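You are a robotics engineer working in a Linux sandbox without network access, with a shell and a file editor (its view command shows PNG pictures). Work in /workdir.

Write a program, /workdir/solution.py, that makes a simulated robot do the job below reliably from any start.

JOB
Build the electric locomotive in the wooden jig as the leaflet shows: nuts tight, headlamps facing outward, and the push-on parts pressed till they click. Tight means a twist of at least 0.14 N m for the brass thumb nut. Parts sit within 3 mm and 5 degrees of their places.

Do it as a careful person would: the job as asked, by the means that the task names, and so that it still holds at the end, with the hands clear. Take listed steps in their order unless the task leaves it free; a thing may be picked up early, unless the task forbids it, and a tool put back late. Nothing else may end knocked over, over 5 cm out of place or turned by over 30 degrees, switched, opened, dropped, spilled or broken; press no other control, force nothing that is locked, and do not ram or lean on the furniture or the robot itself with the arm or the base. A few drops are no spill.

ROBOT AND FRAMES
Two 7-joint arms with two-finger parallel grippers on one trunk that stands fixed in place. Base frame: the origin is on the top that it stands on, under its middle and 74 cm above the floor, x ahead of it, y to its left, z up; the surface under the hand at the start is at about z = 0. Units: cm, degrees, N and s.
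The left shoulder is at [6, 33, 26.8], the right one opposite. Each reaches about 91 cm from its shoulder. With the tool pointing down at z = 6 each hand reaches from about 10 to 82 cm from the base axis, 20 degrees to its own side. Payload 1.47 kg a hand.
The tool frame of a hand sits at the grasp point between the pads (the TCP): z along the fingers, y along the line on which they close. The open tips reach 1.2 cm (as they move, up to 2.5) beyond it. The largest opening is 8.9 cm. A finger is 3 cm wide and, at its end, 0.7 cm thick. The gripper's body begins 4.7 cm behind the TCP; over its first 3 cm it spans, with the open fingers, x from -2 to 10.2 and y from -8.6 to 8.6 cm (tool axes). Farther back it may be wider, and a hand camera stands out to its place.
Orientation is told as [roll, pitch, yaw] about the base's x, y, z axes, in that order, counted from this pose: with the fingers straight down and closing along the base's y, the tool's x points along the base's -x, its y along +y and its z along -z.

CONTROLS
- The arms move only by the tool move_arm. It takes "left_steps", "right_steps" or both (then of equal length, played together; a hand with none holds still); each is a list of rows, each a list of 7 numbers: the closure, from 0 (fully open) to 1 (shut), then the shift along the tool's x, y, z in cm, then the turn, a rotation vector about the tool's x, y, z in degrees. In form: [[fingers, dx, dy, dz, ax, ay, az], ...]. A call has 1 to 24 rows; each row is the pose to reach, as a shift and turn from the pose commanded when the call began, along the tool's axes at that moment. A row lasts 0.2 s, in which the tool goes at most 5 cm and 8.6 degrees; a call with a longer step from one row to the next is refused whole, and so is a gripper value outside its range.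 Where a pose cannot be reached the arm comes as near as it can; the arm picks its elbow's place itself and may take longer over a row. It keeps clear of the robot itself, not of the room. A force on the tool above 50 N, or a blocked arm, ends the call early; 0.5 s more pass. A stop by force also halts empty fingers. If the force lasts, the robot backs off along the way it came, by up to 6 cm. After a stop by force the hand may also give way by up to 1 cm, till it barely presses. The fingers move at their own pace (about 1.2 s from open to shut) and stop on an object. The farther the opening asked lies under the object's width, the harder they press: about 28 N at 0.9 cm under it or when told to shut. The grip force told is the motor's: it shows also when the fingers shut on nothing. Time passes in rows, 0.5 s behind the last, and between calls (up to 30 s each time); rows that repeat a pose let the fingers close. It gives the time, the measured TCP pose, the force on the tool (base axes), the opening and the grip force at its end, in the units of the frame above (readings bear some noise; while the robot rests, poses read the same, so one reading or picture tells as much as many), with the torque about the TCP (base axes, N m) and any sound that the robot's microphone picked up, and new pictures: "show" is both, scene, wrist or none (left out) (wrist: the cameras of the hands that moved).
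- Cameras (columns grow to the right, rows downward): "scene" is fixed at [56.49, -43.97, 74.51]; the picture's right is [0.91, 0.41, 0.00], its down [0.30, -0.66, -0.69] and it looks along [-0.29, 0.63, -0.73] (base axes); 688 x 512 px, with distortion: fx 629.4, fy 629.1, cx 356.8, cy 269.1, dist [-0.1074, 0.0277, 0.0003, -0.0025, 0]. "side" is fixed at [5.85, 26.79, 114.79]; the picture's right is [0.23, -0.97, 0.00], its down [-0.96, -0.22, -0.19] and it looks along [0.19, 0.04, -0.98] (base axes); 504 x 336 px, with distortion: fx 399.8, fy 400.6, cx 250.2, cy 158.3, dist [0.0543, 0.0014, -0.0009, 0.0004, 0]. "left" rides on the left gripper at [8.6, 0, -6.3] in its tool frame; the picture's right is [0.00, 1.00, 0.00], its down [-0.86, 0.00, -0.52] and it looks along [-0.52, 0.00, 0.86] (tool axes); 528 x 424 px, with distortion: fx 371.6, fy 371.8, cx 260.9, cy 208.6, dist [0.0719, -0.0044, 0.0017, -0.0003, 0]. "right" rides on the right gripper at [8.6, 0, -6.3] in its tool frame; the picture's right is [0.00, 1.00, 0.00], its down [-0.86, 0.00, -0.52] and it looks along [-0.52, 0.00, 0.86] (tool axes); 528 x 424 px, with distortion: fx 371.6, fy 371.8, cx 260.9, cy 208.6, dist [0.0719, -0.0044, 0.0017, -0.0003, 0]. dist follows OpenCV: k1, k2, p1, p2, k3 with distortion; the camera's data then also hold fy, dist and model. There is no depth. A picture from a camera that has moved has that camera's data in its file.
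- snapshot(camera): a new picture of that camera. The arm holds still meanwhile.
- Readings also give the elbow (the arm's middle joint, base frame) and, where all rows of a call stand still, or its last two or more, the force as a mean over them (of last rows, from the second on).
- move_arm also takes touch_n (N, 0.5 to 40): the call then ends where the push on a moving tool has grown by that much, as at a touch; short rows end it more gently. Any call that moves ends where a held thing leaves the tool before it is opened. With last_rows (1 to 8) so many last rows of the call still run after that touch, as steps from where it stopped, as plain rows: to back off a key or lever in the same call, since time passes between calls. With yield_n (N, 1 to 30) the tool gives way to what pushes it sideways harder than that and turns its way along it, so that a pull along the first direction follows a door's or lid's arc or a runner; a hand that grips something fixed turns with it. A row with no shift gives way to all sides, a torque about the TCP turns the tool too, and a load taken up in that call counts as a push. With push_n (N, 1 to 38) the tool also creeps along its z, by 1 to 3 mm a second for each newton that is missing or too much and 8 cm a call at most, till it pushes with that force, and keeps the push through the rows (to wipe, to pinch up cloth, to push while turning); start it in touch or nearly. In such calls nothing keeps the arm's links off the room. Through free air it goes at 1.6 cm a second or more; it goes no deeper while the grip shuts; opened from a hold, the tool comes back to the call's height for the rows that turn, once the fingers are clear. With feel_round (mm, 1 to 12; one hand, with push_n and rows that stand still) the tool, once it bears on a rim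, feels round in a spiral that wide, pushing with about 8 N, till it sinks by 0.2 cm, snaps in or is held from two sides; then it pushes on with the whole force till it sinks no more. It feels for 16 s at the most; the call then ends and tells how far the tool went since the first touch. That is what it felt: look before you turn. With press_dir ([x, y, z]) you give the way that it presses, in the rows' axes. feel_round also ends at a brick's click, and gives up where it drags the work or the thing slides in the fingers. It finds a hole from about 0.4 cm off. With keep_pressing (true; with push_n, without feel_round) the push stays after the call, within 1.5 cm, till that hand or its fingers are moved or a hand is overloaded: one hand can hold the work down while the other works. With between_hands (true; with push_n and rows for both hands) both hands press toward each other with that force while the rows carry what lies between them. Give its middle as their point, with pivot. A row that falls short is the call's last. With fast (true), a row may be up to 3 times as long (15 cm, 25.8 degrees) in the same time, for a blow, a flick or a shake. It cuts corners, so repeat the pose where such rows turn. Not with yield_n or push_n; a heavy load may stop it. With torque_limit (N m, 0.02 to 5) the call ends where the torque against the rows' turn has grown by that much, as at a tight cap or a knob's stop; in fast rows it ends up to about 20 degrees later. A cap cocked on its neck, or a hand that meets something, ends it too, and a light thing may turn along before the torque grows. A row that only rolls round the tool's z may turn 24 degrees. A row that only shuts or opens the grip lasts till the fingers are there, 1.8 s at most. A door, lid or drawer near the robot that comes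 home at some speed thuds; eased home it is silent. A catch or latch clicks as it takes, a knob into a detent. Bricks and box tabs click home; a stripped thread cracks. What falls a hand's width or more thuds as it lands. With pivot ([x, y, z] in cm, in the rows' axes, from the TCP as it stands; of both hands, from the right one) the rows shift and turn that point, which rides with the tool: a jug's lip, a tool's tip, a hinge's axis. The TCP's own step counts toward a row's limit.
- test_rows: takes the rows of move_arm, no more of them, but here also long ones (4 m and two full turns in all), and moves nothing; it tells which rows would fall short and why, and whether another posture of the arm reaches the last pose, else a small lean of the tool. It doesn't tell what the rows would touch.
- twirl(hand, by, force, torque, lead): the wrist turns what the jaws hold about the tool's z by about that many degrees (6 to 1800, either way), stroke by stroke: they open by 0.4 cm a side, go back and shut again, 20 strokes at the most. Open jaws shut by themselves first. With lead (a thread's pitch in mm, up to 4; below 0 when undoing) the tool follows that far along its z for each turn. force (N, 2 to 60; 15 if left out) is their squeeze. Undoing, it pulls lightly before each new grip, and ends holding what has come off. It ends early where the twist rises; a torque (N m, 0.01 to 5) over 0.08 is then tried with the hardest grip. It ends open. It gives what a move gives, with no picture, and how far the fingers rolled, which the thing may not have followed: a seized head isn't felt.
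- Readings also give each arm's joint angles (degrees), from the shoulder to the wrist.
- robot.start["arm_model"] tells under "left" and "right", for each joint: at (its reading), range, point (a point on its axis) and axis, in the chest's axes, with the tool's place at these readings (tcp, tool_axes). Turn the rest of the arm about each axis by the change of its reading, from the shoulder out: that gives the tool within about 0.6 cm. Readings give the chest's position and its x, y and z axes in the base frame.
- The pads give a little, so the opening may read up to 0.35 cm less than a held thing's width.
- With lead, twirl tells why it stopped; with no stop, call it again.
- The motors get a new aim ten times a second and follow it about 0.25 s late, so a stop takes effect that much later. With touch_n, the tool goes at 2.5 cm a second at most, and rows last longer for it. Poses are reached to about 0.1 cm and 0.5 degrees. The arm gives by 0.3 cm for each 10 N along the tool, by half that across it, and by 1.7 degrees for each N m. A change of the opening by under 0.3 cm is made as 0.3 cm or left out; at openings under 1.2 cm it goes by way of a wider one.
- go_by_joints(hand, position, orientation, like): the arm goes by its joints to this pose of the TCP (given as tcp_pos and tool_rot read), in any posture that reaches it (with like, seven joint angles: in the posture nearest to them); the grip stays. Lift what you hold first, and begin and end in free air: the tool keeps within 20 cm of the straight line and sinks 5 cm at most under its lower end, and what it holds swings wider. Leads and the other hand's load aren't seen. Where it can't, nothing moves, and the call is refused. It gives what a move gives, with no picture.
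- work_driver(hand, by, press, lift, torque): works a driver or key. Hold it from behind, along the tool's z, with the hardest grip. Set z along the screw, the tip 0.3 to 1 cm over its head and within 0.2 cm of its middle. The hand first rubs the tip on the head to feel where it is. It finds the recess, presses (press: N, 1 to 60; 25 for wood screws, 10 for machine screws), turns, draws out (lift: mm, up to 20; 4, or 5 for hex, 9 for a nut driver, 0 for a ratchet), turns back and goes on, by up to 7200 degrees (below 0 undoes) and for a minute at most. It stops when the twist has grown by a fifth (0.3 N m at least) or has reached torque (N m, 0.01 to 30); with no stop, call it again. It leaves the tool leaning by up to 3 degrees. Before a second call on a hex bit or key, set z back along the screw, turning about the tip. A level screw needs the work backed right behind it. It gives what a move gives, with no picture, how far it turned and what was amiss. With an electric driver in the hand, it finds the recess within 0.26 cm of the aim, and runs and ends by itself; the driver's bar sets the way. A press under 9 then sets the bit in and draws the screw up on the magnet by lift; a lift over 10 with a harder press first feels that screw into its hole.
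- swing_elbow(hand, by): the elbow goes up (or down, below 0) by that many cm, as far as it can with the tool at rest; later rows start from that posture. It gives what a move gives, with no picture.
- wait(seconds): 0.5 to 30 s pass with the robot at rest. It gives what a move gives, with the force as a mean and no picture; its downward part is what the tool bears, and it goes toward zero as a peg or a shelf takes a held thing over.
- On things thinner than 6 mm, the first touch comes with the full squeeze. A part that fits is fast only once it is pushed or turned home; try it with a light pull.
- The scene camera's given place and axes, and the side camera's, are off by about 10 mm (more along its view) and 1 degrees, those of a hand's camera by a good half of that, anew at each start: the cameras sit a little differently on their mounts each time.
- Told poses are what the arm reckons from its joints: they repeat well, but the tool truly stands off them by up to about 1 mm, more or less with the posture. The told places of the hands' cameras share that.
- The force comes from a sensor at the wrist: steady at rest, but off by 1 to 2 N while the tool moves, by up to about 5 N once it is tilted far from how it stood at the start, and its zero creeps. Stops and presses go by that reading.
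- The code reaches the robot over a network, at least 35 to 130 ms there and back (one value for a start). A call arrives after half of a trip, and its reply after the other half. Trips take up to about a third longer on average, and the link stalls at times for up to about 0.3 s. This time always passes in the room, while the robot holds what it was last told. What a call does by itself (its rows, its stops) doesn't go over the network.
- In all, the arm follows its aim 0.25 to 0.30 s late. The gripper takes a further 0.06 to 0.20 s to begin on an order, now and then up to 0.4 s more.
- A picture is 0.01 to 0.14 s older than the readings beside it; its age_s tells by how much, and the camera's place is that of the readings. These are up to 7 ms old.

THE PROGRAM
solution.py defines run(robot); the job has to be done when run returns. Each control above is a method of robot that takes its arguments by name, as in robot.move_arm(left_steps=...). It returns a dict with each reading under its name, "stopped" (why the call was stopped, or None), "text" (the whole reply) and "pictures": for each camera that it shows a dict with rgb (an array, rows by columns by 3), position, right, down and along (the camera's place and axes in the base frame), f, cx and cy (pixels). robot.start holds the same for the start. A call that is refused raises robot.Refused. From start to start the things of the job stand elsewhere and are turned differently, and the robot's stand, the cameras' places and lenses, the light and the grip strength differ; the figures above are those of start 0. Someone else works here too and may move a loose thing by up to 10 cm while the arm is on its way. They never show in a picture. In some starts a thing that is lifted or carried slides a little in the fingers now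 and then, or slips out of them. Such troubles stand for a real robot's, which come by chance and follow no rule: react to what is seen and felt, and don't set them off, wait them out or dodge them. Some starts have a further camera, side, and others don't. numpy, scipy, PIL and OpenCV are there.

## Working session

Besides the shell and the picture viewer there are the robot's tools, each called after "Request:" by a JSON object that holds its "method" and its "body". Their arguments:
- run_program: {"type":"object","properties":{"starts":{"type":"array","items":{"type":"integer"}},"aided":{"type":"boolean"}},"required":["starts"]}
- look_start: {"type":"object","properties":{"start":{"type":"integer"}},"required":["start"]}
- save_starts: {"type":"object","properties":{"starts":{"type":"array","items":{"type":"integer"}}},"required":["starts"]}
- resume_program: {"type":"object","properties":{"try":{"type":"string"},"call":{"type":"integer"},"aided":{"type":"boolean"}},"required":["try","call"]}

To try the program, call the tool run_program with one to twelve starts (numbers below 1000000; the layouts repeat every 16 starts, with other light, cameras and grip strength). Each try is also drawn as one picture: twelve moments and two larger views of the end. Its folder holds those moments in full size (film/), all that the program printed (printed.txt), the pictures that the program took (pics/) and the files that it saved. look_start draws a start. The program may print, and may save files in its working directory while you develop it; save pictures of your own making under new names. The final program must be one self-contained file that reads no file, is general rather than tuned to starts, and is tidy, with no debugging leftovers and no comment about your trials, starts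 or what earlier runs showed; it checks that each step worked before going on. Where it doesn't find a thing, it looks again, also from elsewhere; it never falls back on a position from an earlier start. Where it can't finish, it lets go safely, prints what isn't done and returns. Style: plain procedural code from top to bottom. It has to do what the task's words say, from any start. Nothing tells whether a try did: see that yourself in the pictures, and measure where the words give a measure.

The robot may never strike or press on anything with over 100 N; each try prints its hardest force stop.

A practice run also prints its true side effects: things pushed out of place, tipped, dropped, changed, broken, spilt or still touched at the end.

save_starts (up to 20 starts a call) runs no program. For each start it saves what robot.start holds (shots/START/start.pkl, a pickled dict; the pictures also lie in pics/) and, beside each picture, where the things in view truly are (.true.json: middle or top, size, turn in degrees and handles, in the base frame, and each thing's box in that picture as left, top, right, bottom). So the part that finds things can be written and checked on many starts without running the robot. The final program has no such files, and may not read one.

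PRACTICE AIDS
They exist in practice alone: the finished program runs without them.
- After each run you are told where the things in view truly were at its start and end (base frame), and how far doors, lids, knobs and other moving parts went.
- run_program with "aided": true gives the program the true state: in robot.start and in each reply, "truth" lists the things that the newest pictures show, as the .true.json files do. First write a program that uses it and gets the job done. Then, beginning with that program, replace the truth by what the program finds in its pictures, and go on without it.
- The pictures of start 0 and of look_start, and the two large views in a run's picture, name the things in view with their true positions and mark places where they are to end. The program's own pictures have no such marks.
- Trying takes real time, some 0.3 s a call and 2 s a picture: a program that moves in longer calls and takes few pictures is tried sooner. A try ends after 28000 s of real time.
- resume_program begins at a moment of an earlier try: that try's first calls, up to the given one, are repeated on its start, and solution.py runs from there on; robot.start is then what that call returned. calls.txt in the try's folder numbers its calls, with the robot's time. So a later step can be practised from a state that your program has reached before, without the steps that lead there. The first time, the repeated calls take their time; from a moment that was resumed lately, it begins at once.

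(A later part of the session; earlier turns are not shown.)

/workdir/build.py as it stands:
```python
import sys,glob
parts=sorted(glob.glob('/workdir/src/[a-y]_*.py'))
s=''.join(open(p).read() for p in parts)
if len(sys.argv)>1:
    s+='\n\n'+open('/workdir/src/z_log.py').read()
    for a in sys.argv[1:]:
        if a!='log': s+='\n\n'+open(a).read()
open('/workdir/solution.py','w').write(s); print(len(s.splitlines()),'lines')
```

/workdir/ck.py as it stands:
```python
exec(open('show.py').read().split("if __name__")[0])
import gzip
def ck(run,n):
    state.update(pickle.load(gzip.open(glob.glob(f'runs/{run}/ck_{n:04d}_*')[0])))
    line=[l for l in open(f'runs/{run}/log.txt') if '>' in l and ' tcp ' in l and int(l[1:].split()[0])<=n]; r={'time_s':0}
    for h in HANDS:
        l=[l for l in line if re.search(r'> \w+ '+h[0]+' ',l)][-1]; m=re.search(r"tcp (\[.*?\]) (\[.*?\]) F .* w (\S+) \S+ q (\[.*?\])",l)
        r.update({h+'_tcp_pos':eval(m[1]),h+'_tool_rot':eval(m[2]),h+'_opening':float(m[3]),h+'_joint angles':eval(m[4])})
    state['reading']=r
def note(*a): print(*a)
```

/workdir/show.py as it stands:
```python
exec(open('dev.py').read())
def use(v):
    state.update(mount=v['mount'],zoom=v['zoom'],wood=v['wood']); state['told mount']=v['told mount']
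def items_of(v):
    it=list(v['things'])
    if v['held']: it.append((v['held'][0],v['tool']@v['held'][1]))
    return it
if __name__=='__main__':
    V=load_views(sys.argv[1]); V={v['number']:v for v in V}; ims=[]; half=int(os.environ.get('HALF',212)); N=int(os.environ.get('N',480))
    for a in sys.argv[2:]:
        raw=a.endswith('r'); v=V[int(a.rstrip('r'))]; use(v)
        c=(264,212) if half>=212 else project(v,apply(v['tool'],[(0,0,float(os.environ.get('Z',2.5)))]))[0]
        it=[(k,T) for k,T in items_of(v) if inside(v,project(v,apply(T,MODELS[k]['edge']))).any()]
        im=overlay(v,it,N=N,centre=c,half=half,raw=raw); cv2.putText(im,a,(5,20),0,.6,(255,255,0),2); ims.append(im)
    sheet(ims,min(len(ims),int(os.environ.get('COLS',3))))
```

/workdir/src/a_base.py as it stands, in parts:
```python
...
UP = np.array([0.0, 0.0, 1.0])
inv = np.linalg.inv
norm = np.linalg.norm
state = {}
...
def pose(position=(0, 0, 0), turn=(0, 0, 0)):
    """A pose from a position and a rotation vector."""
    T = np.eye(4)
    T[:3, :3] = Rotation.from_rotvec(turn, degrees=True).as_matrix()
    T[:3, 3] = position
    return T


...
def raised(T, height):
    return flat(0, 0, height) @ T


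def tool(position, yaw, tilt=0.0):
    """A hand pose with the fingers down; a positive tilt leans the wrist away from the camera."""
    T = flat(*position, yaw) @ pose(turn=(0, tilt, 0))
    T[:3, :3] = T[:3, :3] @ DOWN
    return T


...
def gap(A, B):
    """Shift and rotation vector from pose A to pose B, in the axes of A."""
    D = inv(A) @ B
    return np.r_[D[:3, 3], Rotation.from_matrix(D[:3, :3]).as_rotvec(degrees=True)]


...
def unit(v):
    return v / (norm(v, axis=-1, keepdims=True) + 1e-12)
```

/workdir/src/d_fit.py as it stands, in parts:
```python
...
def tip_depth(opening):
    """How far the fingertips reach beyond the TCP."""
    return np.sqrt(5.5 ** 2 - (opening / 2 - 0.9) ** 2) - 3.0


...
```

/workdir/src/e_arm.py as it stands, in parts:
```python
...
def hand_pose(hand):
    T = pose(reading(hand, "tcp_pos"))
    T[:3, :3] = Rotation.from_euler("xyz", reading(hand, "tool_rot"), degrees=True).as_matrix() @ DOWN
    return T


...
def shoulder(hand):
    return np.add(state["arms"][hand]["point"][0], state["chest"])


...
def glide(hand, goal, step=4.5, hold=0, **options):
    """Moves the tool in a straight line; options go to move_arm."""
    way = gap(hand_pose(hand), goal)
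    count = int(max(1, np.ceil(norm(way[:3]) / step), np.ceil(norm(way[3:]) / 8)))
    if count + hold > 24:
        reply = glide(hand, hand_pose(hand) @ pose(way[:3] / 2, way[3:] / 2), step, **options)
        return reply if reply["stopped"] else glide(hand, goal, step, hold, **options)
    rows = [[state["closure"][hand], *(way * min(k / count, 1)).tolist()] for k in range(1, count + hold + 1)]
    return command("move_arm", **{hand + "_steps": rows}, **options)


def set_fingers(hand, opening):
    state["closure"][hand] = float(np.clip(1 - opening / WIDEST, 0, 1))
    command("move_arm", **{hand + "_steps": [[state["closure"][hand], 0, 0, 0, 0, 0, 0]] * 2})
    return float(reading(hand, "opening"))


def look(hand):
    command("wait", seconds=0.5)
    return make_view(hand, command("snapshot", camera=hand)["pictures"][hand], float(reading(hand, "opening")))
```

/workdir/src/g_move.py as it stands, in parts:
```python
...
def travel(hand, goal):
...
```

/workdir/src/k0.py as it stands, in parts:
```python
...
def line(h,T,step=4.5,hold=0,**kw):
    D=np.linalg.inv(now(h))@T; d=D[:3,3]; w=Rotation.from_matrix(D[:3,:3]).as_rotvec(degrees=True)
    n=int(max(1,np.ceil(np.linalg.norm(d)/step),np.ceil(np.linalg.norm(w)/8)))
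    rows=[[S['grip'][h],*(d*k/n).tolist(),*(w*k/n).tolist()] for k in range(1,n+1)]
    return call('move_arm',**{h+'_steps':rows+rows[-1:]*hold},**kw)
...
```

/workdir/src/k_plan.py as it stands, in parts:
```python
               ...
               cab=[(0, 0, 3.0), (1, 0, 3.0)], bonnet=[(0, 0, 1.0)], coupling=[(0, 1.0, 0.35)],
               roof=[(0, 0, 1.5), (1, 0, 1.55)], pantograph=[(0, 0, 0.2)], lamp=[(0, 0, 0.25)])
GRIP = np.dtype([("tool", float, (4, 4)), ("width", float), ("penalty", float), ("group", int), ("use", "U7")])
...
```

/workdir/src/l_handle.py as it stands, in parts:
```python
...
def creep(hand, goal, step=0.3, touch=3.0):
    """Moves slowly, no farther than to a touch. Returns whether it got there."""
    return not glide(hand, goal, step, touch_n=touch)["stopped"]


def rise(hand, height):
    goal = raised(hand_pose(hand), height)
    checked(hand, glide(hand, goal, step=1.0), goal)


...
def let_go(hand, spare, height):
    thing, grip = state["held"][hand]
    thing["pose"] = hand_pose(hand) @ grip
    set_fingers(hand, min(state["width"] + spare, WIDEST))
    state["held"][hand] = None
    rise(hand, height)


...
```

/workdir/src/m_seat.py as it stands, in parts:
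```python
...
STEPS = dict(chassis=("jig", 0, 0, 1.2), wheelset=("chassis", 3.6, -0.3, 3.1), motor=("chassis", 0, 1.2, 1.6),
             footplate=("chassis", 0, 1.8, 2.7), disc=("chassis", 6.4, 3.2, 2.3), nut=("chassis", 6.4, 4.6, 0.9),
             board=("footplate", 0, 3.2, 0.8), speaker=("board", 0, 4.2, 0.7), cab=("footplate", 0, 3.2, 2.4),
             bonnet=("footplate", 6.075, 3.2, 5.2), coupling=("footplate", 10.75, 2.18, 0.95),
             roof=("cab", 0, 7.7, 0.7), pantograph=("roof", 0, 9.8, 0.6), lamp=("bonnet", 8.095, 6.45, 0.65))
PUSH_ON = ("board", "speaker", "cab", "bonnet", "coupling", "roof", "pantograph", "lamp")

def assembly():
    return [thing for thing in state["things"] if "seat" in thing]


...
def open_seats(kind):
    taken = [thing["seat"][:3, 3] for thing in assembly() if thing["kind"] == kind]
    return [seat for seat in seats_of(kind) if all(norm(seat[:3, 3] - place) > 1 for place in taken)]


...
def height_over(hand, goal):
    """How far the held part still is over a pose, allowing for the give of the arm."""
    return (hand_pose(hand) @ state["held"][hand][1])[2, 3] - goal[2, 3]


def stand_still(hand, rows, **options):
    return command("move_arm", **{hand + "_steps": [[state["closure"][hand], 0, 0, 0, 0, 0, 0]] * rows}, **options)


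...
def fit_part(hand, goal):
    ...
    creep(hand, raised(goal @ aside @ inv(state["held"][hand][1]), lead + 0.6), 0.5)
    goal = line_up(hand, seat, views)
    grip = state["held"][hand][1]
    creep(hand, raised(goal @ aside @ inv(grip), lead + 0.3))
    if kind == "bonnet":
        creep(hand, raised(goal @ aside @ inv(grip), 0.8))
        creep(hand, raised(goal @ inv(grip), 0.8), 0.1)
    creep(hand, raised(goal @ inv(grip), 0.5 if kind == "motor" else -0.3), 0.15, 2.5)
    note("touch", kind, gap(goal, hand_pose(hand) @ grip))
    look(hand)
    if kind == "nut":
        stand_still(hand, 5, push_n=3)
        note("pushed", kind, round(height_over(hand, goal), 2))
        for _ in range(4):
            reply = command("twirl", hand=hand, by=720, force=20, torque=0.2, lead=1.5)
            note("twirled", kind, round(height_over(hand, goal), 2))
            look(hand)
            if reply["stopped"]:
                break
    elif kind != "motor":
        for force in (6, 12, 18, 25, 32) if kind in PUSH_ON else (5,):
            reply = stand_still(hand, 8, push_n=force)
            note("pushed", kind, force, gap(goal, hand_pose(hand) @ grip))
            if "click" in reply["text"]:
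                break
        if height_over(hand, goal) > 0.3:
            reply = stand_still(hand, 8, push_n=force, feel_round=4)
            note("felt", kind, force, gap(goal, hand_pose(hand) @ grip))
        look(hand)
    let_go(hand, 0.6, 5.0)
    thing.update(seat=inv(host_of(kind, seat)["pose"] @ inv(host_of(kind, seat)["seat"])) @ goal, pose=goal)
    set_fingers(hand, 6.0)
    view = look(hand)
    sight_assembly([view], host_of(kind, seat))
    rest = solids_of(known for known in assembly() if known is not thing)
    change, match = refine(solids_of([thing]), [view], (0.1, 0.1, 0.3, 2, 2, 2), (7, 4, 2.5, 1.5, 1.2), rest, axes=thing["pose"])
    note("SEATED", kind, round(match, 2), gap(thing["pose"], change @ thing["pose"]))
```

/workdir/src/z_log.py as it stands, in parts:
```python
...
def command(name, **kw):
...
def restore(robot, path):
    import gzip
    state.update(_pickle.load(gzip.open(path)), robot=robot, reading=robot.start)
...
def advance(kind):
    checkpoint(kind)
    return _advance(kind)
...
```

Request:
{"method": "resume_program", "body": {"try": "012_start12", "call": 153, "aided": true}}

```text
start 12: the program ran to its end; ended at 292 s after 34 calls; force stops 0; side effects: none; picture: runs/013_start12/film.png
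truly, at the start (base frame, cm): cast chassis block middle [42.5, 14.0, 2.8], turned 131.0 degrees; red driving wheelset middle [17.7, 29.0, 1.4], turned -80.0 degrees; red driving wheelset middle [23.8, 25.0, 1.4], turned -80.0 degrees; twin-worm motor middle [42.9, 49.6, 1.0], turned 1.0 degrees; black footplate middle [40.2, -5.3, 1.1], turned -173.0 degrees; round ballast disc middle [59.4, 39.3, 0.7], turned 113.0 degrees; round ballast disc middle [11.6, 46.9, 0.7], turned -123.0 degrees; locomotive cab middle [45.6, -22.4, 2.6], turned -130.0 degrees; red bonnet middle [22.7, -6.7, 2.0], turned -148.0 degrees; red bonnet middle [34.5, -34.2, 2.0], turned 108.0 degrees; hook coupling middle [25.1, 12.4, 0.8], turned -44.0 degrees; hook coupling middle [46.2, 27.6, 0.8], turned 5.0 degrees; brass thumb nut middle [36.1, 24.8, 0.6], turned -168.0 degrees; brass thumb nut middle [24.2, 36.9, 0.6], turned -37.0 degrees; green decoder board middle [38.5, 32.2, 0.9], turned -110.0 degrees; small loudspeaker middle [21.0, 15.9, 0.7], turned -83.0 degrees
truly, at the end (base frame, cm): cast chassis block middle [32.0, 12.1, 5.4], turned 90.0 degrees; red driving wheelset middle [32.0, 15.7, 3.7], turned -90.0 degrees; red driving wheelset middle [32.1, 8.5, 3.7], turned -90.0 degrees; twin-worm motor middle [42.9, 49.6, 1.0], turned 1.0 degrees; black footplate middle [40.2, -5.3, 1.1], turned -173.0 degrees; round ballast disc middle [59.4, 39.3, 0.7], turned 113.0 degrees; round ballast disc middle [11.6, 46.9, 0.7], turned -123.0 degrees; locomotive cab middle [45.6, -22.4, 2.6], turned -130.0 degrees; red bonnet middle [22.7, -6.7, 2.0], turned -148.0 degrees; red bonnet middle [34.5, -34.2, 2.0], turned 108.0 degrees; hook coupling middle [25.1, 12.4, 0.8],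 turned -44.0 degrees; hook coupling middle [46.2, 27.6, 0.8], turned 5.0 degrees; brass thumb nut middle [36.1, 24.8, 0.6], turned -168.0 degrees; brass thumb nut middle [24.2, 36.9, 0.6], turned -37.0 degrees; green decoder board middle [38.5, 32.2, 0.9], turned -110.0 degrees; small loudspeaker middle [21.0, 15.9, 0.7], turned -83.0 degrees
CRASH ^^^^^^^^^^^^^^^^^^^^^
  File "solution.py", line 838, in checked
    raise Trouble(f"the {hand} arm stopped on its way: {reply['stopped']}")
<run_path>.Trouble: the right arm stopped on its way: None
```

```bash
cd /workdir; cat > lg.sh <<'E'
#!/bin/bash
# lg.sh run from to : compact log of calls
awk -v a=$2 -v b=$3 '{n=substr($1,2)+0; if (n>=a && n<=b) print}' runs/$1/log.txt | sed "s/{'stopped.*//; s/move_arm //; s/; the commanded pose[^'\"]*\('s line[^\"]*\)\?//; s/ cpu=[0-9]*//; s/the force on the tool changed by as much as was asked/TOUCH/; s/ (right hand)//; s/ (left hand)//" | ( [ -z "$Q" ] && sed "s/q \[[^]]*\]//" || cat ) | cut -c1-${W:-330}
E
chmod +x lg.sh; grep NOISE runs/013_start12/log.txt | cut -d']' -f2-; Q=1 ./lg.sh 013_start12 178 200 | grep -v NOISE
```

```text
 NOISE [0.  0.  0.3] [-0.01 -0.   -0.   -0.   -0.   -0.  ]
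 NOISE [0.  0.  0.3] [-0.    0.01  0.   -0.   -0.   -0.  ]
 NOISE [0.  0.  0.3] [ 0.    0.   -0.08 -0.   -0.   -0.  ]
 NOISE [0.  0.  0.3] [ 0.03  0.02 -0.03 -0.   -0.   -0.  ]
 NOISE [ 0.   0.  -0.3] [ 0.04  0.02 -0.04 -0.   -0.   -0.  ]
 NOISE [ 0.   0.  -0.3] [ 0.07  0.03 -0.05 -0.   -0.   -0.  ]
 NOISE [ 0.   0.  -0.3] [ 0.03  0.04 -0.01 -0.   -0.   -0.  ]
 NOISE [ 0.   0.  -0.3] [ 0.03  0.01 -0.01 -0.   -0.   -0.  ]
 NOISE [ 0.01 -0.01  0.  ] [ 0.02  0.01  0.   -0.   -0.   -0.  ]
 NOISE [0.03 0.01 0.  ] [-0.01  0.    0.   -0.   -0.   -0.  ]
 NOISE [-0.03  0.02  0.  ] [ 0.02 -0.02  0.   -0.   -0.   -0.  ]
 NOISE [0.07 0.05 0.  ] [-0.02  0.06 -0.02 -0.   -0.   -0.  ]
 NOISE [-0.04 -0.06  0.  ] [ 0.01  0.11 -0.02 -0.   -0.   -0.  ]
 NOISE [-0.03  0.    0.  ] [ 0.04  0.02 -0.01 -0.   -0.   -0.  ]
 NOISE [-0.12 -0.01  0.  ] [ 0.04  0.05 -0.02 -0.   -0.   -0.  ]
 NOISE [-0.06 -0.04  0.  ] [-0.01  0.02 -0.01 -0.   -0.   -0.  ]
 NOISE [-0.54 -0.32  0.  ] [ 0.01  0.01 -0.04 -0.   -0.   -0.  ]
 NOISE [0.41 1.04 0.  ] [ 0.04  0.05  0.   -0.   -0.   -0.  ]
 NOISE [-0.13  1.37  0.  ] [ 0.06  0.05  0.02 -0.   -0.   -0.  ]
 NOISE [-0.67  0.35  0.  ] [ 0.02  0.04 -0.03 -0.    0.1   0.  ]
 NOISE [0. 0. 0.] [ 0.03  0.01 -0.03 -0.   -0.   -0.  ]
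 NOISE [0. 0. 0.] [ 0.03  0.01 -0.03 -0.   -0.   -0.  ]
 NOISE [0. 0. 0.] [ 0.03  0.01 -0.03 -0.   -0.   -0.  ]
 NOISE [0. 0. 0.] [ 0.02  0.01 -0.03 -0.   -0.   -0.  ]
[178 t=272]   > r (2, [0.46, 0.0, 0.0, 0.0, 0.0, 0.0, 0.0])  tcp [34.32, 7.53, 10.51] [0.4, 1.1, -90.4] F [-0.1, -0.3, -0.6] M [0.04, -0.02, 0.0] w 4.79 0.1 q [54, 13, 1, 122, 0, 43, -35]  
[179 t=274]   > r (10, [0.46, 1.0, -2.41, 1.2, 0.4, -1.32, -0.49]) {'touch_n': 3.0} tcp [31.98, 8.51, 9.35] [0.2, 0.0, -89.9] F [0.0, -0.2, 0.0] M [0.02, 0.0, 0.01] w 4.79 0.1 q [56, 14, 2, 123, -1, 43, -31]  
[180 t=278]   > r (14, [0.46, 0.06, -0.07, 4.04, 0.2, -0.22, 0.01]) {'touch_n': 3.0} tcp [31.81, 8.54, 5.23] [0.0, -0.3, -90.0] F [-0.1, -0.4, -0.6] M [0.04, -0.01, 0.01] w 4.76 0.2 q [56, 19, 2, 124, -2, 37, -31]  
[181 t=279]   > r (2, [1.0, 0.0, 0.0, 0.0, 0.0, 0.0, 0.0])  tcp [31.9, 8.57, 5.26] [-0.2, -0.3, -89.9] F [-0.2, -0.3, 0.1] M [0.07, -0.03, 0.01] w 3.89 26.4 q [56, 20, 2, 124, -1, 37, -31]  
[182 t=282]   > r (8, [1.0, 0.0, 0.0, 0.0, 0.0, 0.0, 0.0]) {'push_n': 5} tcp [31.93, 8.62, 5.26] [-0.2, -0.3, -89.9] F [-1.3, -2.2, 4.2] M [0.02, 0.01, 0.02] w 3.89 26.9 q [56, 20, 3, 123, -1, 38, -31]  
[183 t=284]   > r (8, [1.0, 0.0, 0.0, 0.0, 0.0, 0.0, 0.0]) {'push_n': 10} tcp [31.94, 8.62, 5.26] [-0.1, -0.3, -89.9] F [-1.4, -4.4, 9.6] M [0.0, 0.04, 0.05] w 3.89 26.9 q [56, 20, 3, 123, -1, 37, -31]  
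[184 t=286]   > r (8, [1.0, 0.0, 0.0, 0.0, 0.0, 0.0, 0.0]) {'push_n': 20} tcp [32.02, 8.72, 5.24] [-0.1, -0.2, -89.9] F [-4.3, -7.3, 19.6] M [-0.12, 0.11, 0.05] w 3.89 27.2 q [55, 20, 3, 123, -2, 37, -31]  
[185 t=288]   > r (8, [1.0, 0.0, 0.0, 0.0, 0.0, 0.0, 0.0]) {'push_n': 28} tcp [32.03, 8.96, 3.74] [0.1, 0.1, -89.9] F [-3.1, -2.2, 18.1] M [-0.07, 0.0, 0.0] w 3.84 26.8 q [56, 22, 3, 123, -2, 35, -31]  
[186 t=290]   > r (2, [0.46, 0.0, 0.0, 0.0, 0.0, 0.0, 0.0])  tcp [32.0, 8.91, 3.75] [0.0, 0.1, -89.9] F [-0.1, -0.4, -0.3] M [0.04, -0.02, 0.0] w 4.84 0.0 q [55, 22, 3, 123, -2, 35, -31]  
[187 t=292]   > r (6, [0.46, 0.01, 0.0, -5.0, -0.0, -0.0, -0.0])  tcp [31.91, 8.65, 7.66] [-0.3, -0.5, -89.9] F [-0.2, -0.4, -0.4] M [0.05, -0.04, 0.0] w 4.84 0.1 q [55, 17, 3, 122, -2, 41, -31]  
[187 t=292] CRASH Traceback (most recent call last):
```

```bash
cd /workdir; ./lg.sh 012_start12 114 119 | grep '>' ; cat > x_a.py <<'E'
def run(robot):
    try:
        restore(robot, '/workdir/ck/a.gz')
        hand='right'
        def w(s=0.5):
            r=command('wait',seconds=s); note('   wait',r['right_tcp_pos'],r['right_ft_force'])
        def tr(f):
            try: f()
            except Trouble as e: note('T',e)
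        for (x,y) in ((44,14),(24,-16)):
            travel(hand,tool((x,y,6),-90)); set_fingers(hand,0)
            def down():
                glide(hand,tool((x,y,3.2),-90)); glide(hand,tool((x,y,3.2),-90)); creep(hand,tool((x,y,2.0),-90),.15,2.5)
            def up(): command('move_arm',right_steps=[[1,0,0,-0.5*k,0,0,0] for k in range(1,5)])
            down(); note('A plain'); stand_still(hand,8,push_n=20); w(); stand_still(hand,3); w(); up()
            down(); note('B yield'); tr(lambda: stand_still(hand,12,push_n=20,yield_n=1)); w(); up()
            r=unit(np.r_[shoulder(hand)[:2]-(x,y),0]); d=hand_pose(hand)[:3,:3].T@unit(0.4*r-UP)
            down(); note('C dir'); tr(lambda: stand_still(hand,8,push_n=20,press_dir=d.tolist())); w(); up()
            down(); note('D rows'); command('move_arm',right_steps=[[1,0,0,0.1*k,0,0,0] for k in range(1,21)],touch_n=20); w(); up()
            down(); note('E rows'); command('move_arm',right_steps=[[1,0,0,0.1*k,0,0,0] for k in range(1,7)]); w();command('move_arm',right_steps=[[1,0,0,0.1*k,0,0,0] for k in range(1,4)]); w(); up()
    except Exception: note('CRASH', _tb.format_exc()); print('CRASH', _tb.format_exc()[-200:])
E
python build.py x_a.py
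```

```text
[114 t=190]   > r (8, [1.0, 0.0, 0.0, 0.0, 0.0, 0.0, 0.0]) {'push_n': 5} tcp [31.9, 15.81, 5.42] [0.4, -0.1, -89.8] F [-2.0, -3.2, 5.7] M [-0.07, -0.05, 0.04] w 3.89 26.9   
[117 t=194]   > r (2, [0.51, 0.0, 0.0, 0.0, 0.0, 0.0, 0.0])  tcp [31.91, 15.81, 5.42] [0.3, -0.1, -89.9] F [-0.3, -0.1, -0.3] M [0.01, -0.06, 0.01] w 4.37 0.1   
[118 t=195]   > r (5, [0.51, -0.01, 0.03, -5.0, 0.0, 0.0, 0.0])  tcp [31.85, 15.74, 10.14] [0.3, -0.1, -89.9] F [-0.2, -0.6, -0.5] M [0.08, -0.03, 0.01] w 4.37 0.1   
[119 t=196]   > r (2, [0.33, 0.0, 0.0, 0.0, 0.0, 0.0, 0.0])  tcp [31.86, 15.75, 10.15] [0.3, -0.1, -89.9] F [-0.2, -0.5, -0.4] M [0.07, -0.04, 0.0] w 5.96 0.1   
1791 lines
```

Request:
{"method": "resume_program", "body": {"try": "012_start12", "call": 153}}

```text
start 12: the program ran to its end; ended at 350 s after 75 calls; force stops 0; side effects: none; picture: runs/014_start12/film.png
truly, at the start (base frame, cm): cast chassis block middle [42.5, 14.0, 2.8], turned 131.0 degrees; red driving wheelset middle [17.7, 29.0, 1.4], turned -80.0 degrees; red driving wheelset middle [23.8, 25.0, 1.4], turned -80.0 degrees; twin-worm motor middle [42.9, 49.6, 1.0], turned 1.0 degrees; black footplate middle [40.2, -5.3, 1.1], turned -173.0 degrees; round ballast disc middle [59.4, 39.3, 0.7], turned 113.0 degrees; round ballast disc middle [11.6, 46.9, 0.7], turned -123.0 degrees; locomotive cab middle [45.6, -22.4, 2.6], turned -130.0 degrees; red bonnet middle [22.7, -6.7, 2.0], turned -148.0 degrees; red bonnet middle [34.5, -34.2, 2.0], turned 108.0 degrees; hook coupling middle [25.1, 12.4, 0.8], turned -44.0 degrees; hook coupling middle [46.2, 27.6, 0.8], turned 5.0 degrees; brass thumb nut middle [36.1, 24.8, 0.6], turned -168.0 degrees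; brass thumb nut middle [24.2, 36.9, 0.6], turned -37.0 degrees; green decoder board middle [38.5, 32.2, 0.9], turned -110.0 degrees; small loudspeaker middle [21.0, 15.9, 0.7], turned -83.0 degrees
truly, at the end (base frame, cm): cast chassis block middle [32.0, 12.0, 5.4], turned 90.0 degrees; red driving wheelset middle [32.0, 15.6, 3.7], turned -90.0 degrees; red driving wheelset middle [32.0, 8.3, 3.7], turned -90.0 degrees; twin-worm motor middle [42.9, 49.6, 1.0], turned 1.0 degrees; black footplate middle [40.2, -5.3, 1.1], turned -173.0 degrees; round ballast disc middle [59.4, 39.3, 0.7], turned 113.0 degrees; round ballast disc middle [11.6, 46.9, 0.7], turned -123.0 degrees; locomotive cab middle [45.6, -22.4, 2.6], turned -130.0 degrees; red bonnet middle [22.7, -6.7, 2.0], turned -148.0 degrees; red bonnet middle [34.5, -34.2, 2.0], turned 108.0 degrees; hook coupling middle [25.1, 12.4, 0.8], turned -44.0 degrees; hook coupling middle [46.2, 27.6, 0.8], turned 5.0 degrees; brass thumb nut middle [36.1, 24.8, 0.6], turned -168.0 degrees; brass thumb nut middle [24.2, 36.9, 0.6], turned -37.0 degrees; green decoder board middle [38.5, 32.2, 0.9], turned -110.0 degrees; small loudspeaker middle [21.0, 15.9, 0.7], turned -83.0 degrees
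```

```bash
cd /workdir; W=230 ./lg.sh 014_start12 154 400 | grep -v "(1, \[1.0\|go_by" | sed 's/M \[.*\] w [0-9.]* [0-9.]*//; s/^\[[^]]*\]//; s/(\([0-9]*\), \[[^]]*\])/\1/'
```

```text
   > r 1  tcp [43.93, 13.93, 5.99] [0.1, 0.0, -89.9] F [-0.3, 0.0, -0.2]    
   > r 2  tcp [43.92, 13.93, 5.98] [0.2, 0.0, -89.9] F [-0.3, 0.0, -0.3]    
   > r 9 {'touch_n': 2.5} tcp [44.04, 14.01, 2.34] [0.2, 0.0, -89.9] F [-0.1, 0.1, 0.0]   ["stopped in row 9: TOUCH"] 
 A plain
   > r 8 {'push_n': 20} tcp [44.1, 14.1, 2.33] [0.2, 0.0, -89.9] F [-6.9, -8.2, 20.0]    
    wait [44.1, 14.1, 2.33] [-6.9, -8.1, 19.9]
   > r 3  tcp [44.1, 14.1, 2.33] [0.2, 0.0, -89.9] F [-6.9, -8.1, 19.9]    
    wait [44.1, 14.1, 2.33] [-6.9, -8.1, 19.9]
   > r 4  tcp [44.05, 13.99, 3.07] [-0.1, 0.4, -89.9] F [-0.4, -0.3, -0.4]    
   > r 8 {'touch_n': 2.5} tcp [43.97, 13.99, 2.35] [0.1, -0.1, -89.9] F [-0.1, -0.4, 0.1]   ["stopped in row 8: TOUCH"] 
 B yield
   > r 12 {'push_n': 20, 'yield_n': 1} tcp [44.05, 14.11, 2.29] [0.3, 0.0, -90.0] F [-0.7, -0.6, 20.0]    
    wait [44.05, 14.11, 2.29] [-0.6, -0.5, 20.1]
   > r 4  tcp [43.64, 13.52, 2.73] [-0.4, -1.0, -90.1] F [-0.4, -0.1, -0.3]    
   > r 9 {'touch_n': 2.5} tcp [44.0, 14.02, 2.34] [0.1, -0.1, -90.1] F [-0.3, -0.5, -0.2]   ["stopped in row 9: TOUCH"] 
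 C dir
   > r 8 {'push_n': 20, 'press_dir': [-0.27301763536633183, -0.22640795927100318, 0.9349870623467791]} tcp [44.0, 14.03, 2.33] [0.8, 0.2, -90.2] F [-2.6, -2.7, 23.2] M [-0.31, 0.03
    wait [44.0, 14.03, 2.33] [-2.6, -2.8, 23.3]
   > r 4  tcp [43.56, 13.54, 2.62] [0.1, -0.1, -90.1] F [0.1, -0.4, -0.7]    
   > r 9 {'touch_n': 2.5} tcp [44.03, 14.03, 2.32] [0.0, 0.3, -90.1] F [-0.4, -0.4, -0.1]   ["stopped in row 9: TOUCH"] 
 D rows
   > r 20 {'touch_n': 20} tcp [44.05, 14.05, 2.31] [-0.1, 0.0, -90.3] F [-0.3, -0.7, 0.6]   ["stopped in row 12: TOUCH"] 
    wait [44.05, 14.05, 2.31] [-0.1, -0.4, -0.1]
   > r 4  tcp [44.0, 14.05, 4.3] [0.0, 0.1, -90.2] F [-0.3, -0.5, -0.4]    
   > r 8 {'touch_n': 2.5} tcp [43.99, 14.05, 2.34] [0.0, 0.0, -90.3] F [-0.3, -0.3, 0.3]   ["stopped in row 8: TOUCH"] 
 E rows
   > r 6  tcp [44.01, 14.07, 2.34] [0.0, 0.0, -90.3] F [-4.3, -5.4, 11.0]    
    wait [44.01, 14.07, 2.34] [-4.3, -5.5, 11.1]
   > r 3  tcp [44.03, 14.1, 2.34] [-0.1, 0.0, -90.2] F [-6.3, -7.9, 16.3]    
    wait [44.03, 14.1, 2.34] [-6.2, -7.9, 16.3]
   > r 4  tcp [44.0, 14.09, 3.42] [0.0, 0.1, -90.2] F [-0.2, 0.0, -0.4]    
   > r 2  tcp [43.97, 14.02, 7.96] [0.0, 0.1, -90.2] F [-0.1, -0.3, -0.5]    
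   > r 2  tcp [23.99, -16.0, 6.04] [0.1, 0.0, -90.0] F [-0.5, -0.1, -0.5]    
   > r 8 {'touch_n': 2.5} tcp [23.95, -16.01, 2.43] [0.0, -0.1, -90.0] F [0.0, -0.2, -0.4]   ["stopped in row 7: TOUCH"] 
 A plain
   > r 8 {'push_n': 20} tcp [23.96, -16.0, 2.42] [-0.1, -0.1, -90.0] F [-5.6, -5.8, 19.6]    
    wait [23.96, -16.0, 2.42] [-5.5, -5.9, 19.5]
   > r 3  tcp [23.96, -16.0, 2.42] [-0.1, -0.1, -90.0] F [-5.4, -5.9, 19.5]    
    wait [23.96, -16.0, 2.42] [-5.5, -5.9, 19.4]
   > r 4  tcp [23.95, -16.03, 3.71] [-0.1, 0.0, -90.0] F [-0.5, -0.2, -0.6]    
   > r 8 {'touch_n': 2.5} tcp [24.01, -16.0, 2.41] [0.2, 0.0, -89.9] F [0.3, -0.1, 0.3]   ["stopped in row 7: TOUCH"] 
 B yield
   > r 12 {'push_n': 20, 'yield_n': 1} tcp [24.0, -15.99, 2.4] [0.3, 0.0, -90.0] F [0.2, 0.7, 18.6]    
    wait [24.0, -15.99, 2.4] [0.1, 0.7, 18.4]
   > r 4  tcp [23.65, -16.37, 3.55] [-0.2, -0.5, -89.9] F [0.1, -0.4, -0.3]    
   > r 8 {'touch_n': 2.5} tcp [24.02, -15.97, 2.38] [0.1, 0.1, -90.0] F [-0.2, -0.6, 0.3]   ["stopped in row 8: TOUCH"] 
 C dir
   > r 8 {'push_n': 20, 'press_dir': [-0.24657623651972574, -0.26705491791312846, 0.9316017552582884]} tcp [24.02, -15.96, 2.37] [0.4, 0.1, -90.0] F [-4.8, -1.9, 24.4] M [-0.23, 0.
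    wait [24.02, -15.96, 2.37] [-4.6, -2.0, 24.4]
   > r 4  tcp [23.76, -16.27, 3.54] [0.1, 0.0, -90.0] F [0.2, -0.3, -0.6]    
   > r 9 {'touch_n': 2.5} tcp [23.96, -16.0, 2.4] [0.0, -0.1, -90.0] F [0.2, -0.5, -0.3]   ["stopped in row 8: TOUCH"] 
 D rows
   > r 20 {'touch_n': 20} tcp [23.97, -15.99, 2.4] [0.0, 0.0, -90.0] F [-0.2, -0.4, 0.7]   ["stopped in row 8: TOUCH"] 
    wait [23.96, -16.0, 2.4] [0.3, -0.2, 0.1]
   > r 4  tcp [24.04, -16.0, 4.4] [0.1, 0.0, -90.0] F [-0.4, 0.0, -0.5]    
   > r 8 {'touch_n': 2.5} tcp [23.99, -16.02, 2.42] [0.0, 0.0, -90.0] F [-0.4, -0.3, 0.0]   ["stopped in row 7: TOUCH"] 
 E rows
   > r 6  tcp [23.99, -16.02, 2.41] [0.0, -0.1, -90.0] F [-5.6, -5.7, 19.1]    
    wait [23.99, -16.02, 2.41] [-5.7, -5.8, 19.3]
   > r 3  tcp [23.99, -16.01, 2.41] [-0.1, -0.1, -90.0] F [-8.2, -8.5, 29.1]    
    wait [24.0, -16.01, 2.41] [-8.3, -8.6, 29.0]
   > r 4  tcp [24.06, -15.92, 3.52] [-0.3, 0.0, -90.0] F [-0.2, -0.2, -0.5]    
```

```bash
cd /workdir
python - <<'E'
p='src/e_arm.py'; s=open(p).read()
s=s.replace('''    way = gap(hand_pose(hand), goal)
    count =''','''    way = gap(hand_pose(hand), goal)
    way[3:] *= norm(way[3:]) > 0.45
    count =''')
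open(p,'w').write(s)
p='src/m_seat.py'; s=open(p).read()
a=s.index('    note("touch", kind'); b=s.index('    thing.update(seat=')
s=s[:a]+'''    note("touch", kind, gap(goal, hand_pose(hand) @ grip))
    look(hand)
    clicked = False
    if kind == "nut":
        stand_still(hand, 5, push_n=3, yield_n=1)
        note("pushed", kind, gap(goal, hand_pose(hand) @ grip))
        if height_over(hand, goal) > 0.83:
            stand_still(hand, 8, push_n=5, feel_round=3)
            note("felt", kind, gap(goal, hand_pose(hand) @ grip))
        stand_still(hand, 5, push_n=2, yield_n=1)
        look(hand)
        for _ in range(8):
            reply = command("twirl", hand=hand, by=360, force=20, torque=0.2, lead=1.5)
            note("twirled", kind, gap(goal, hand_pose(hand) @ grip))
            look(hand)
            note("truth", [(t["centre"], t["yaw"]) for t in state.get("truth", []) if "nut" in t["name"]])
            if reply["stopped"]:
                break
    elif kind != "motor":
        stand_still(hand, 6, push_n=4, yield_n=1)
        note("pushed", kind, gap(goal, hand_pose(hand) @ grip))
        if height_over(hand, goal) > max(0.3, 0.75 * lead * (lead < 1)):
            reply = stand_still(hand, 8, push_n=8, feel_round=3)
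            clicked = "click" in reply["text"]
            note("felt", kind, gap(goal, hand_pose(hand) @ grip))
        for force in (7, 10, 13, 16) if kind in PUSH_ON and not clicked else ():
            reply = stand_still(hand, 8, push_n=force, yield_n=1)
            note("pushed", kind, force, gap(goal, hand_pose(hand) @ grip))
            clicked = "click" in reply["text"]
            if clicked:
                break
        stand_still(hand, 8, push_n=1, yield_n=1)
        look(hand)
    let_go(hand, 0.6, 5.0)
    if kind in TOPS and not clicked:
        opening, top = TOPS[kind]
        set_fingers(hand, opening)
        T = goal @ inv(grip)
        T[2, 3] = goal[2, 3] + top + tip_depth(opening)
        creep(hand, raised(T, 1.2), 0.5)
        creep(hand, raised(T, -0.3), 0.15, 2.5)
        note("top touch", kind, gap(T, hand_pose(hand)))
        for force in (6, 10, 14, 18, 22, 27, 33):
            reply = stand_still(hand, 8, push_n=force, yield_n=1)
            note("pressed", kind, force, gap(T, hand_pose(hand)))
            if "click" in reply["text"]:
                break
        stand_still(hand, 8, push_n=1, yield_n=1)
        rise(hand, 4.0)
'''+s[b:]
s=s.replace('''PUSH_ON = (''','''TOPS = dict(motor=(0, 2.0), board=(1.0, 1.0), speaker=(0, 1.4), cab=(4.8, 5.2), bonnet=(0, 3.25), coupling=(0, 1.5),
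            roof=(1.0, 2.1), lamp=(0, 2.0))
PUSH_ON = (''')
open(p,'w').write(s)
p='src/k_plan.py'; s=open(p).read()
s=s.replace('roof=[(0, 0, 1.5), (1, 0, 1.55)]','roof=[(0, 0, 1.5)]')
open(p,'w').write(s)
E
cat > x_a.py <<'E'
def run(robot):
    try:
        restore(robot, '/workdir/ck/a.gz')
        for t in assembly():
            if t['kind']=='wheelset': t['pose']=raised(t['pose'],.2); t['seat']=raised(t['seat'],.2)
        for kind in STEPS:
            while open_seats(kind): advance(kind)
    except Exception: note('CRASH', _tb.format_exc()); print('CRASH', _tb.format_exc()[-200:])
E
python build.py x_a.py
```

```text
1808 lines
```

Request:
{"method": "resume_program", "body": {"try": "012_start12", "call": 153, "aided": true}}

```text
start 12: the program ran to its end; ended at 383 s after 89 calls; force stops 0; side effects: none; picture: runs/015_start12/film.png
truly, at the start (base frame, cm): cast chassis block middle [42.5, 14.0, 2.8], turned 131.0 degrees; red driving wheelset middle [17.7, 29.0, 1.4], turned -80.0 degrees; red driving wheelset middle [23.8, 25.0, 1.4], turned -80.0 degrees; twin-worm motor middle [42.9, 49.6, 1.0], turned 1.0 degrees; black footplate middle [40.2, -5.3, 1.1], turned -173.0 degrees; round ballast disc middle [59.4, 39.3, 0.7], turned 113.0 degrees; round ballast disc middle [11.6, 46.9, 0.7], turned -123.0 degrees; locomotive cab middle [45.6, -22.4, 2.6], turned -130.0 degrees; red bonnet middle [22.7, -6.7, 2.0], turned -148.0 degrees; red bonnet middle [34.5, -34.2, 2.0], turned 108.0 degrees; hook coupling middle [25.1, 12.4, 0.8], turned -44.0 degrees; hook coupling middle [46.2, 27.6, 0.8], turned 5.0 degrees; brass thumb nut middle [36.1, 24.8, 0.6], turned -168.0 degrees; brass thumb nut middle [24.2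, 36.9, 0.6], turned -37.0 degrees; green decoder board middle [38.5, 32.2, 0.9], turned -110.0 degrees; small loudspeaker middle [21.0, 15.9, 0.7], turned -83.0 degrees
truly, at the end (base frame, cm): cast chassis block middle [32.0, 12.0, 5.4], turned 90.0 degrees; red driving wheelset middle [32.0, 8.3, 3.7], turned -90.0 degrees; twin-worm motor middle [31.9, 12.0, 4.8], turned 90.0 degrees; black footplate middle [32.0, 12.0, 5.2], turned -90.0 degrees; round ballast disc middle [59.4, 39.3, 0.7], turned 113.0 degrees; round ballast disc middle [11.6, 46.9, 0.7], turned -123.0 degrees; locomotive cab middle [45.6, -22.4, 2.6], turned -130.0 degrees; red bonnet middle [22.7, -6.7, 2.0], turned -148.0 degrees; red bonnet middle [34.5, -34.2, 2.0], turned 108.0 degrees; hook coupling middle [25.1, 12.4, 0.8], turned -44.0 degrees; hook coupling middle [46.2, 27.6, 0.8], turned 5.0 degrees; brass thumb nut middle [36.1, 24.8, 0.6], turned -168.0 degrees; brass thumb nut middle [24.2, 36.9, 0.6], turned -37.0 degrees; green decoder board middle [38.5, 32.2, 0.9], turned -110.0 degrees; small loudspeaker middle [21.0, 15.9, 0.7], turned -83.0 degrees; grey cab roof middle [23.7, -26.3, 1.4], turned 72.0 degrees
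CRASH  ~~~~~~~~^^^^^^^^^^^^
  File "solution.py", line 573, in command
    raise Trouble(f"{name} was refused: {refusal}")
<run_path>.Trouble: go_by_joints was refused: it found no way there; nothing moved
```

```bash
cd /workdir; W=200 ./lg.sh 015_start12 154 4000 | grep -v "  > \|  view" | sed 's/ t=[0-9]*//'
```

```text
[159] relocate motor 0.52 [-0.06 -0.08  0.01  0.    0.01 -0.25]
[164] two views 0.6 [ 0.   -0.02  0.01  0.01  0.02  0.02] 0.03
[167] grip motor 0.61 [ 0.01 -0.09 -0.    0.01  0.02  0.15]
[172] grip motor 0.66 [-0.01 -0.01 -0.    0.    0.12  0.06]
[172] assembly 0.49 [-0.35 -0.21  0.03  0.06 -0.02 -0.18] [32.15 11.81 -0.03]
[172] host chassis 0.63 [-0.   -0.01  0.   -0.   -0.    0.08]
[175] grip motor 0.67 [-0.    0.   -0.    0.01  0.06 -0.11]
[175] assembly 0.5 [ 0.04  0.01  0.05  0.01 -0.03 -0.01] [32.14 11.85  0.02]
[175] host chassis 0.65 [-0.   -0.    0.   -0.   -0.    0.01]
[177] touch motor [-0.02 -0.03  1.63 -0.23  0.29 -0.22]
[184] top touch motor [-0.03  0.03 -0.18 -0.23 -0.29 -0.08]
[185] pressed motor 6 [-0.05  0.09 -0.14 -0.03  0.01 -0.08]
[186] pressed motor 10 [-0.06  0.08 -0.14 -0.23  0.21 -0.18]
[187] pressed motor 14 [-0.05  0.08 -0.14 -0.33  0.11 -0.18]
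[188] pressed motor 18 [-0.05  0.07 -0.14 -0.53  0.11 -0.18]
[189] pressed motor 22 [-0.06  0.06 -0.13 -0.73  0.21 -0.18]
[190] pressed motor 27 [-0.05  0.07 -0.13 -0.63  0.11 -0.18]
[191] pressed motor 33 [-0.05  0.06 -0.13 -0.93  0.11 -0.18]
[196] assembly 0.48 [ 0.03  0.02 -0.01 -0.13 -0.01  0.04] [32.12 11.88  0.01]
[196] host chassis 0.69 [-0.    0.    0.    0.   -0.   -0.06]
[196] SEATED motor 0.52 [ 0.05  0.05  0.09 -0.04  0.28  0.1 ]
[196] PLAN footplate right 0.0 True [40.23 -5.22  0.05] [32.11 11.87  4.37]
[202] relocate footplate 0.54 [-0.04  0.11  0.05  0.01  0.04  0.09]
[207] two views 0.66 [ 0.06 -0.    0.08 -0.01  0.07  0.02] 0.18
[210] grip footplate 0.57 [ 0.01  0.1   0.   -0.01 -0.   -0.13]
[215] grip footplate 0.57 [ 0.    0.   -0.   -0.01  0.06  0.01]
[215] assembly 0.76 [ 0.28  0.19 -0.09 -0.01 -0.03  0.04] [31.93 12.16 -0.08]
[215] host chassis 0.85 [-0.  0.  0. -0. -0.  0.]
[218] grip footplate 0.57 [-0.    0.   -0.   -0.   -0.01 -0.01]
[218] assembly 0.66 [ 0.03  0.09  0.04 -0.02 -0.04  0.79] [31.84 12.2  -0.04]
[218] host chassis 0.75 [-0.   -0.01 -0.   -0.   -0.   -0.05]
[220] touch footplate [-0.01 -0.02  2.61 -0.11 -0.09  0.11]
[223] pushed footplate [-0.06  0.03  2.57 -0.11 -0.29  0.11]
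[224] felt footplate [-0.19 -0.09 -0.1  -0.1   1.41 -0.49]
[232] assembly 0.54 [-0.12 -0.04 -0.19  0.08 -0.05 -0.52] [31.88 12.08 -0.23]
[232] host chassis 0.61 [ 0.01 -0.01 -0.   -0.    0.   -0.04]
[232] SEATED footplate 0.7 [ 0.16 -0.03  0.1  -0.16 -0.02  0.02]
[232] PLAN disc left 9.9 False [11.66 47.    0.01] [24.88 59.88  0.  ]
[239] relocate disc 0.0 [ 0.07 -0.02 -0.04  0.   -0.03 -0.  ]
[239] TROUBLE the disc is not where it was
[242] REFUSED go_by_joints go_by_joints was refused: it found no way there; nothing moved
[242] CRASH Traceback (most recent call last):
```

```bash
cd /workdir; Q=1 ./lg.sh 015_start12 232 243 | grep ">\|view"; grep view runs/015_start12/log.txt | cut -c1-50 | tr '\n' ' '; python show.py 015_start12 38 44 45 46 48 49
```

```text
[232 t=362]   view 47 right F [-0.2, -0.1, -0.8]
[233 t=366]   > go_by_joints r   tcp [50.46, -27.44, 33.56] [0.8, -1.1, -158.0] F [0.0, -0.3, -0.8] M [0.04, -0.01, 0.0] w 5.96 0.1 q [6, -5, 2, 105, -1, 81, -14]  
[234 t=368]   > go_by_joints r   tcp [25.05, -52.13, 50.0] [-0.1, 0.0, 135.0] F [0.2, -0.4, -0.7] M [0.03, 0.03, 0.0] w 5.96 0.0 q [-44, -29, -1, 98, 0, 111, 0]  
[235 t=371]   > go_by_joints l   tcp [29.12, 53.65, 27.43] [0.2, -19.9, -136.9] F [-0.5, 0.2, 0.1] M [-0.03, -0.08, 0.03] w 6.05 0.0 q [-42, -15, 0, 123, 0, 92, 1]  
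[236 t=372]   > go_by_joints l   tcp [13.04, 50.92, 7.69] [0.3, -40.1, -108.8] F [-0.3, 0.7, 0.2] M [-0.05, -0.04, 0.04] w 6.05 0.0 q [-65, -2, -5, 149, 1, 72, 1]  
[237 t=374]   > l (2, [0.44, 0.0, 0.0, 0.0, 0.0, 0.0, 0.0])  tcp [13.03, 51.02, 7.69] [0.2, -40.0, -108.8] F [-0.3, 0.8, 0.2] M [-0.06, -0.06, 0.05] w 5.04 0.1 q [-65, -2, -5, 149, 1, 72, 1]  
[239 t=375]   view 48 left F [-0.2, 0.6, 0.3]
[240 t=381]   > l (2, [0.0, 0.0, 0.0, 0.0, 0.0, 0.0, 0.0])  tcp [13.03, 51.01, 7.69] [0.2, -40.0, -108.8] F [-0.4, 0.8, 0.1] M [-0.07, -0.06, 0.06] w 8.88 0.1 q [-65, -2, -5, 149, 1, 72, 1]  
[241 t=383]   > go_by_joints l   tcp [16.16, 46.68, 18.63] [-30.3, -4.8, -79.5] F [-0.7, 0.2, 0.3] M [-0.03, -0.12, 0.04] w 8.88 0.0 q [-37, -34, -2, 154, -11, 89, 64]  
[159 t=255 cpu=3]   view 33 left F [-0.2, -0.1, 0. [164 t=262 cpu=3]   view 34 left F [-0.2, 0.0, 0.0 [164 t=262 cpu=3] two views 0.6 [ 0.   -0.02  0.01 [167 t=265 cpu=3]   view 35 left F [-0.1, 0.1, 0.0 [172 t=272 cpu=4]   view 36 left F [-0.2, 0.1, -0. [175 t=276 cpu=4]   view 37 left F [0.1, 0.1, -0.3 [179 t=279 cpu=4]   view 38 left F [-0.4, -0.2, 0. [196 t=311 cpu=4]   view 39 left F [-0.2, 0.1, -0. [202 t=323 cpu=7]   view 40 right F [0.0, -0.4, -0 [207 t=330 cpu=7]   view 41 right F [-0.2, -0.1, - [207 t=330 cpu=7] two views 0.66 [ 0.06 -0.    0.0 [210 t=333 cpu=7]   view 42 right F [-0.3, -0.3, - [215 t=339 cpu=7]   view 43 right F [-0.2, -0.3, - [218 t=343 cpu=8]   view 44 right F [-0.1, -0.1, - [222 t=347 cpu=8]   view 45 right F [-0.2, -0.4, - [227 t=357 cpu=8]   view 46 right F [-0.2, -0.3, - [232 t=362 cpu=8]   view 47 right F [-0.2, -0.1, - [239 t=375 cpu=11]   view 48 left F [-0.2, 0.6, 0.     views = look_from(hand, goals) Traceback (most recent call last):
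  File "/workdir/show.py", line 11, in <module>
    raw=a.endswith('r'); v=V[int(a.rstrip('r'))]; use(v)
                           ~^^^^^^^^^^^^^^^^^^^^
KeyError: 49
```

View /workdir/v/a.png

```text
The path /workdir/v/a.png does not exist. Please provide a valid path.
```

```bash
cd /workdir; python show.py 015_start12 38 43 44 46r 47 48
```

```text
(no output)
```

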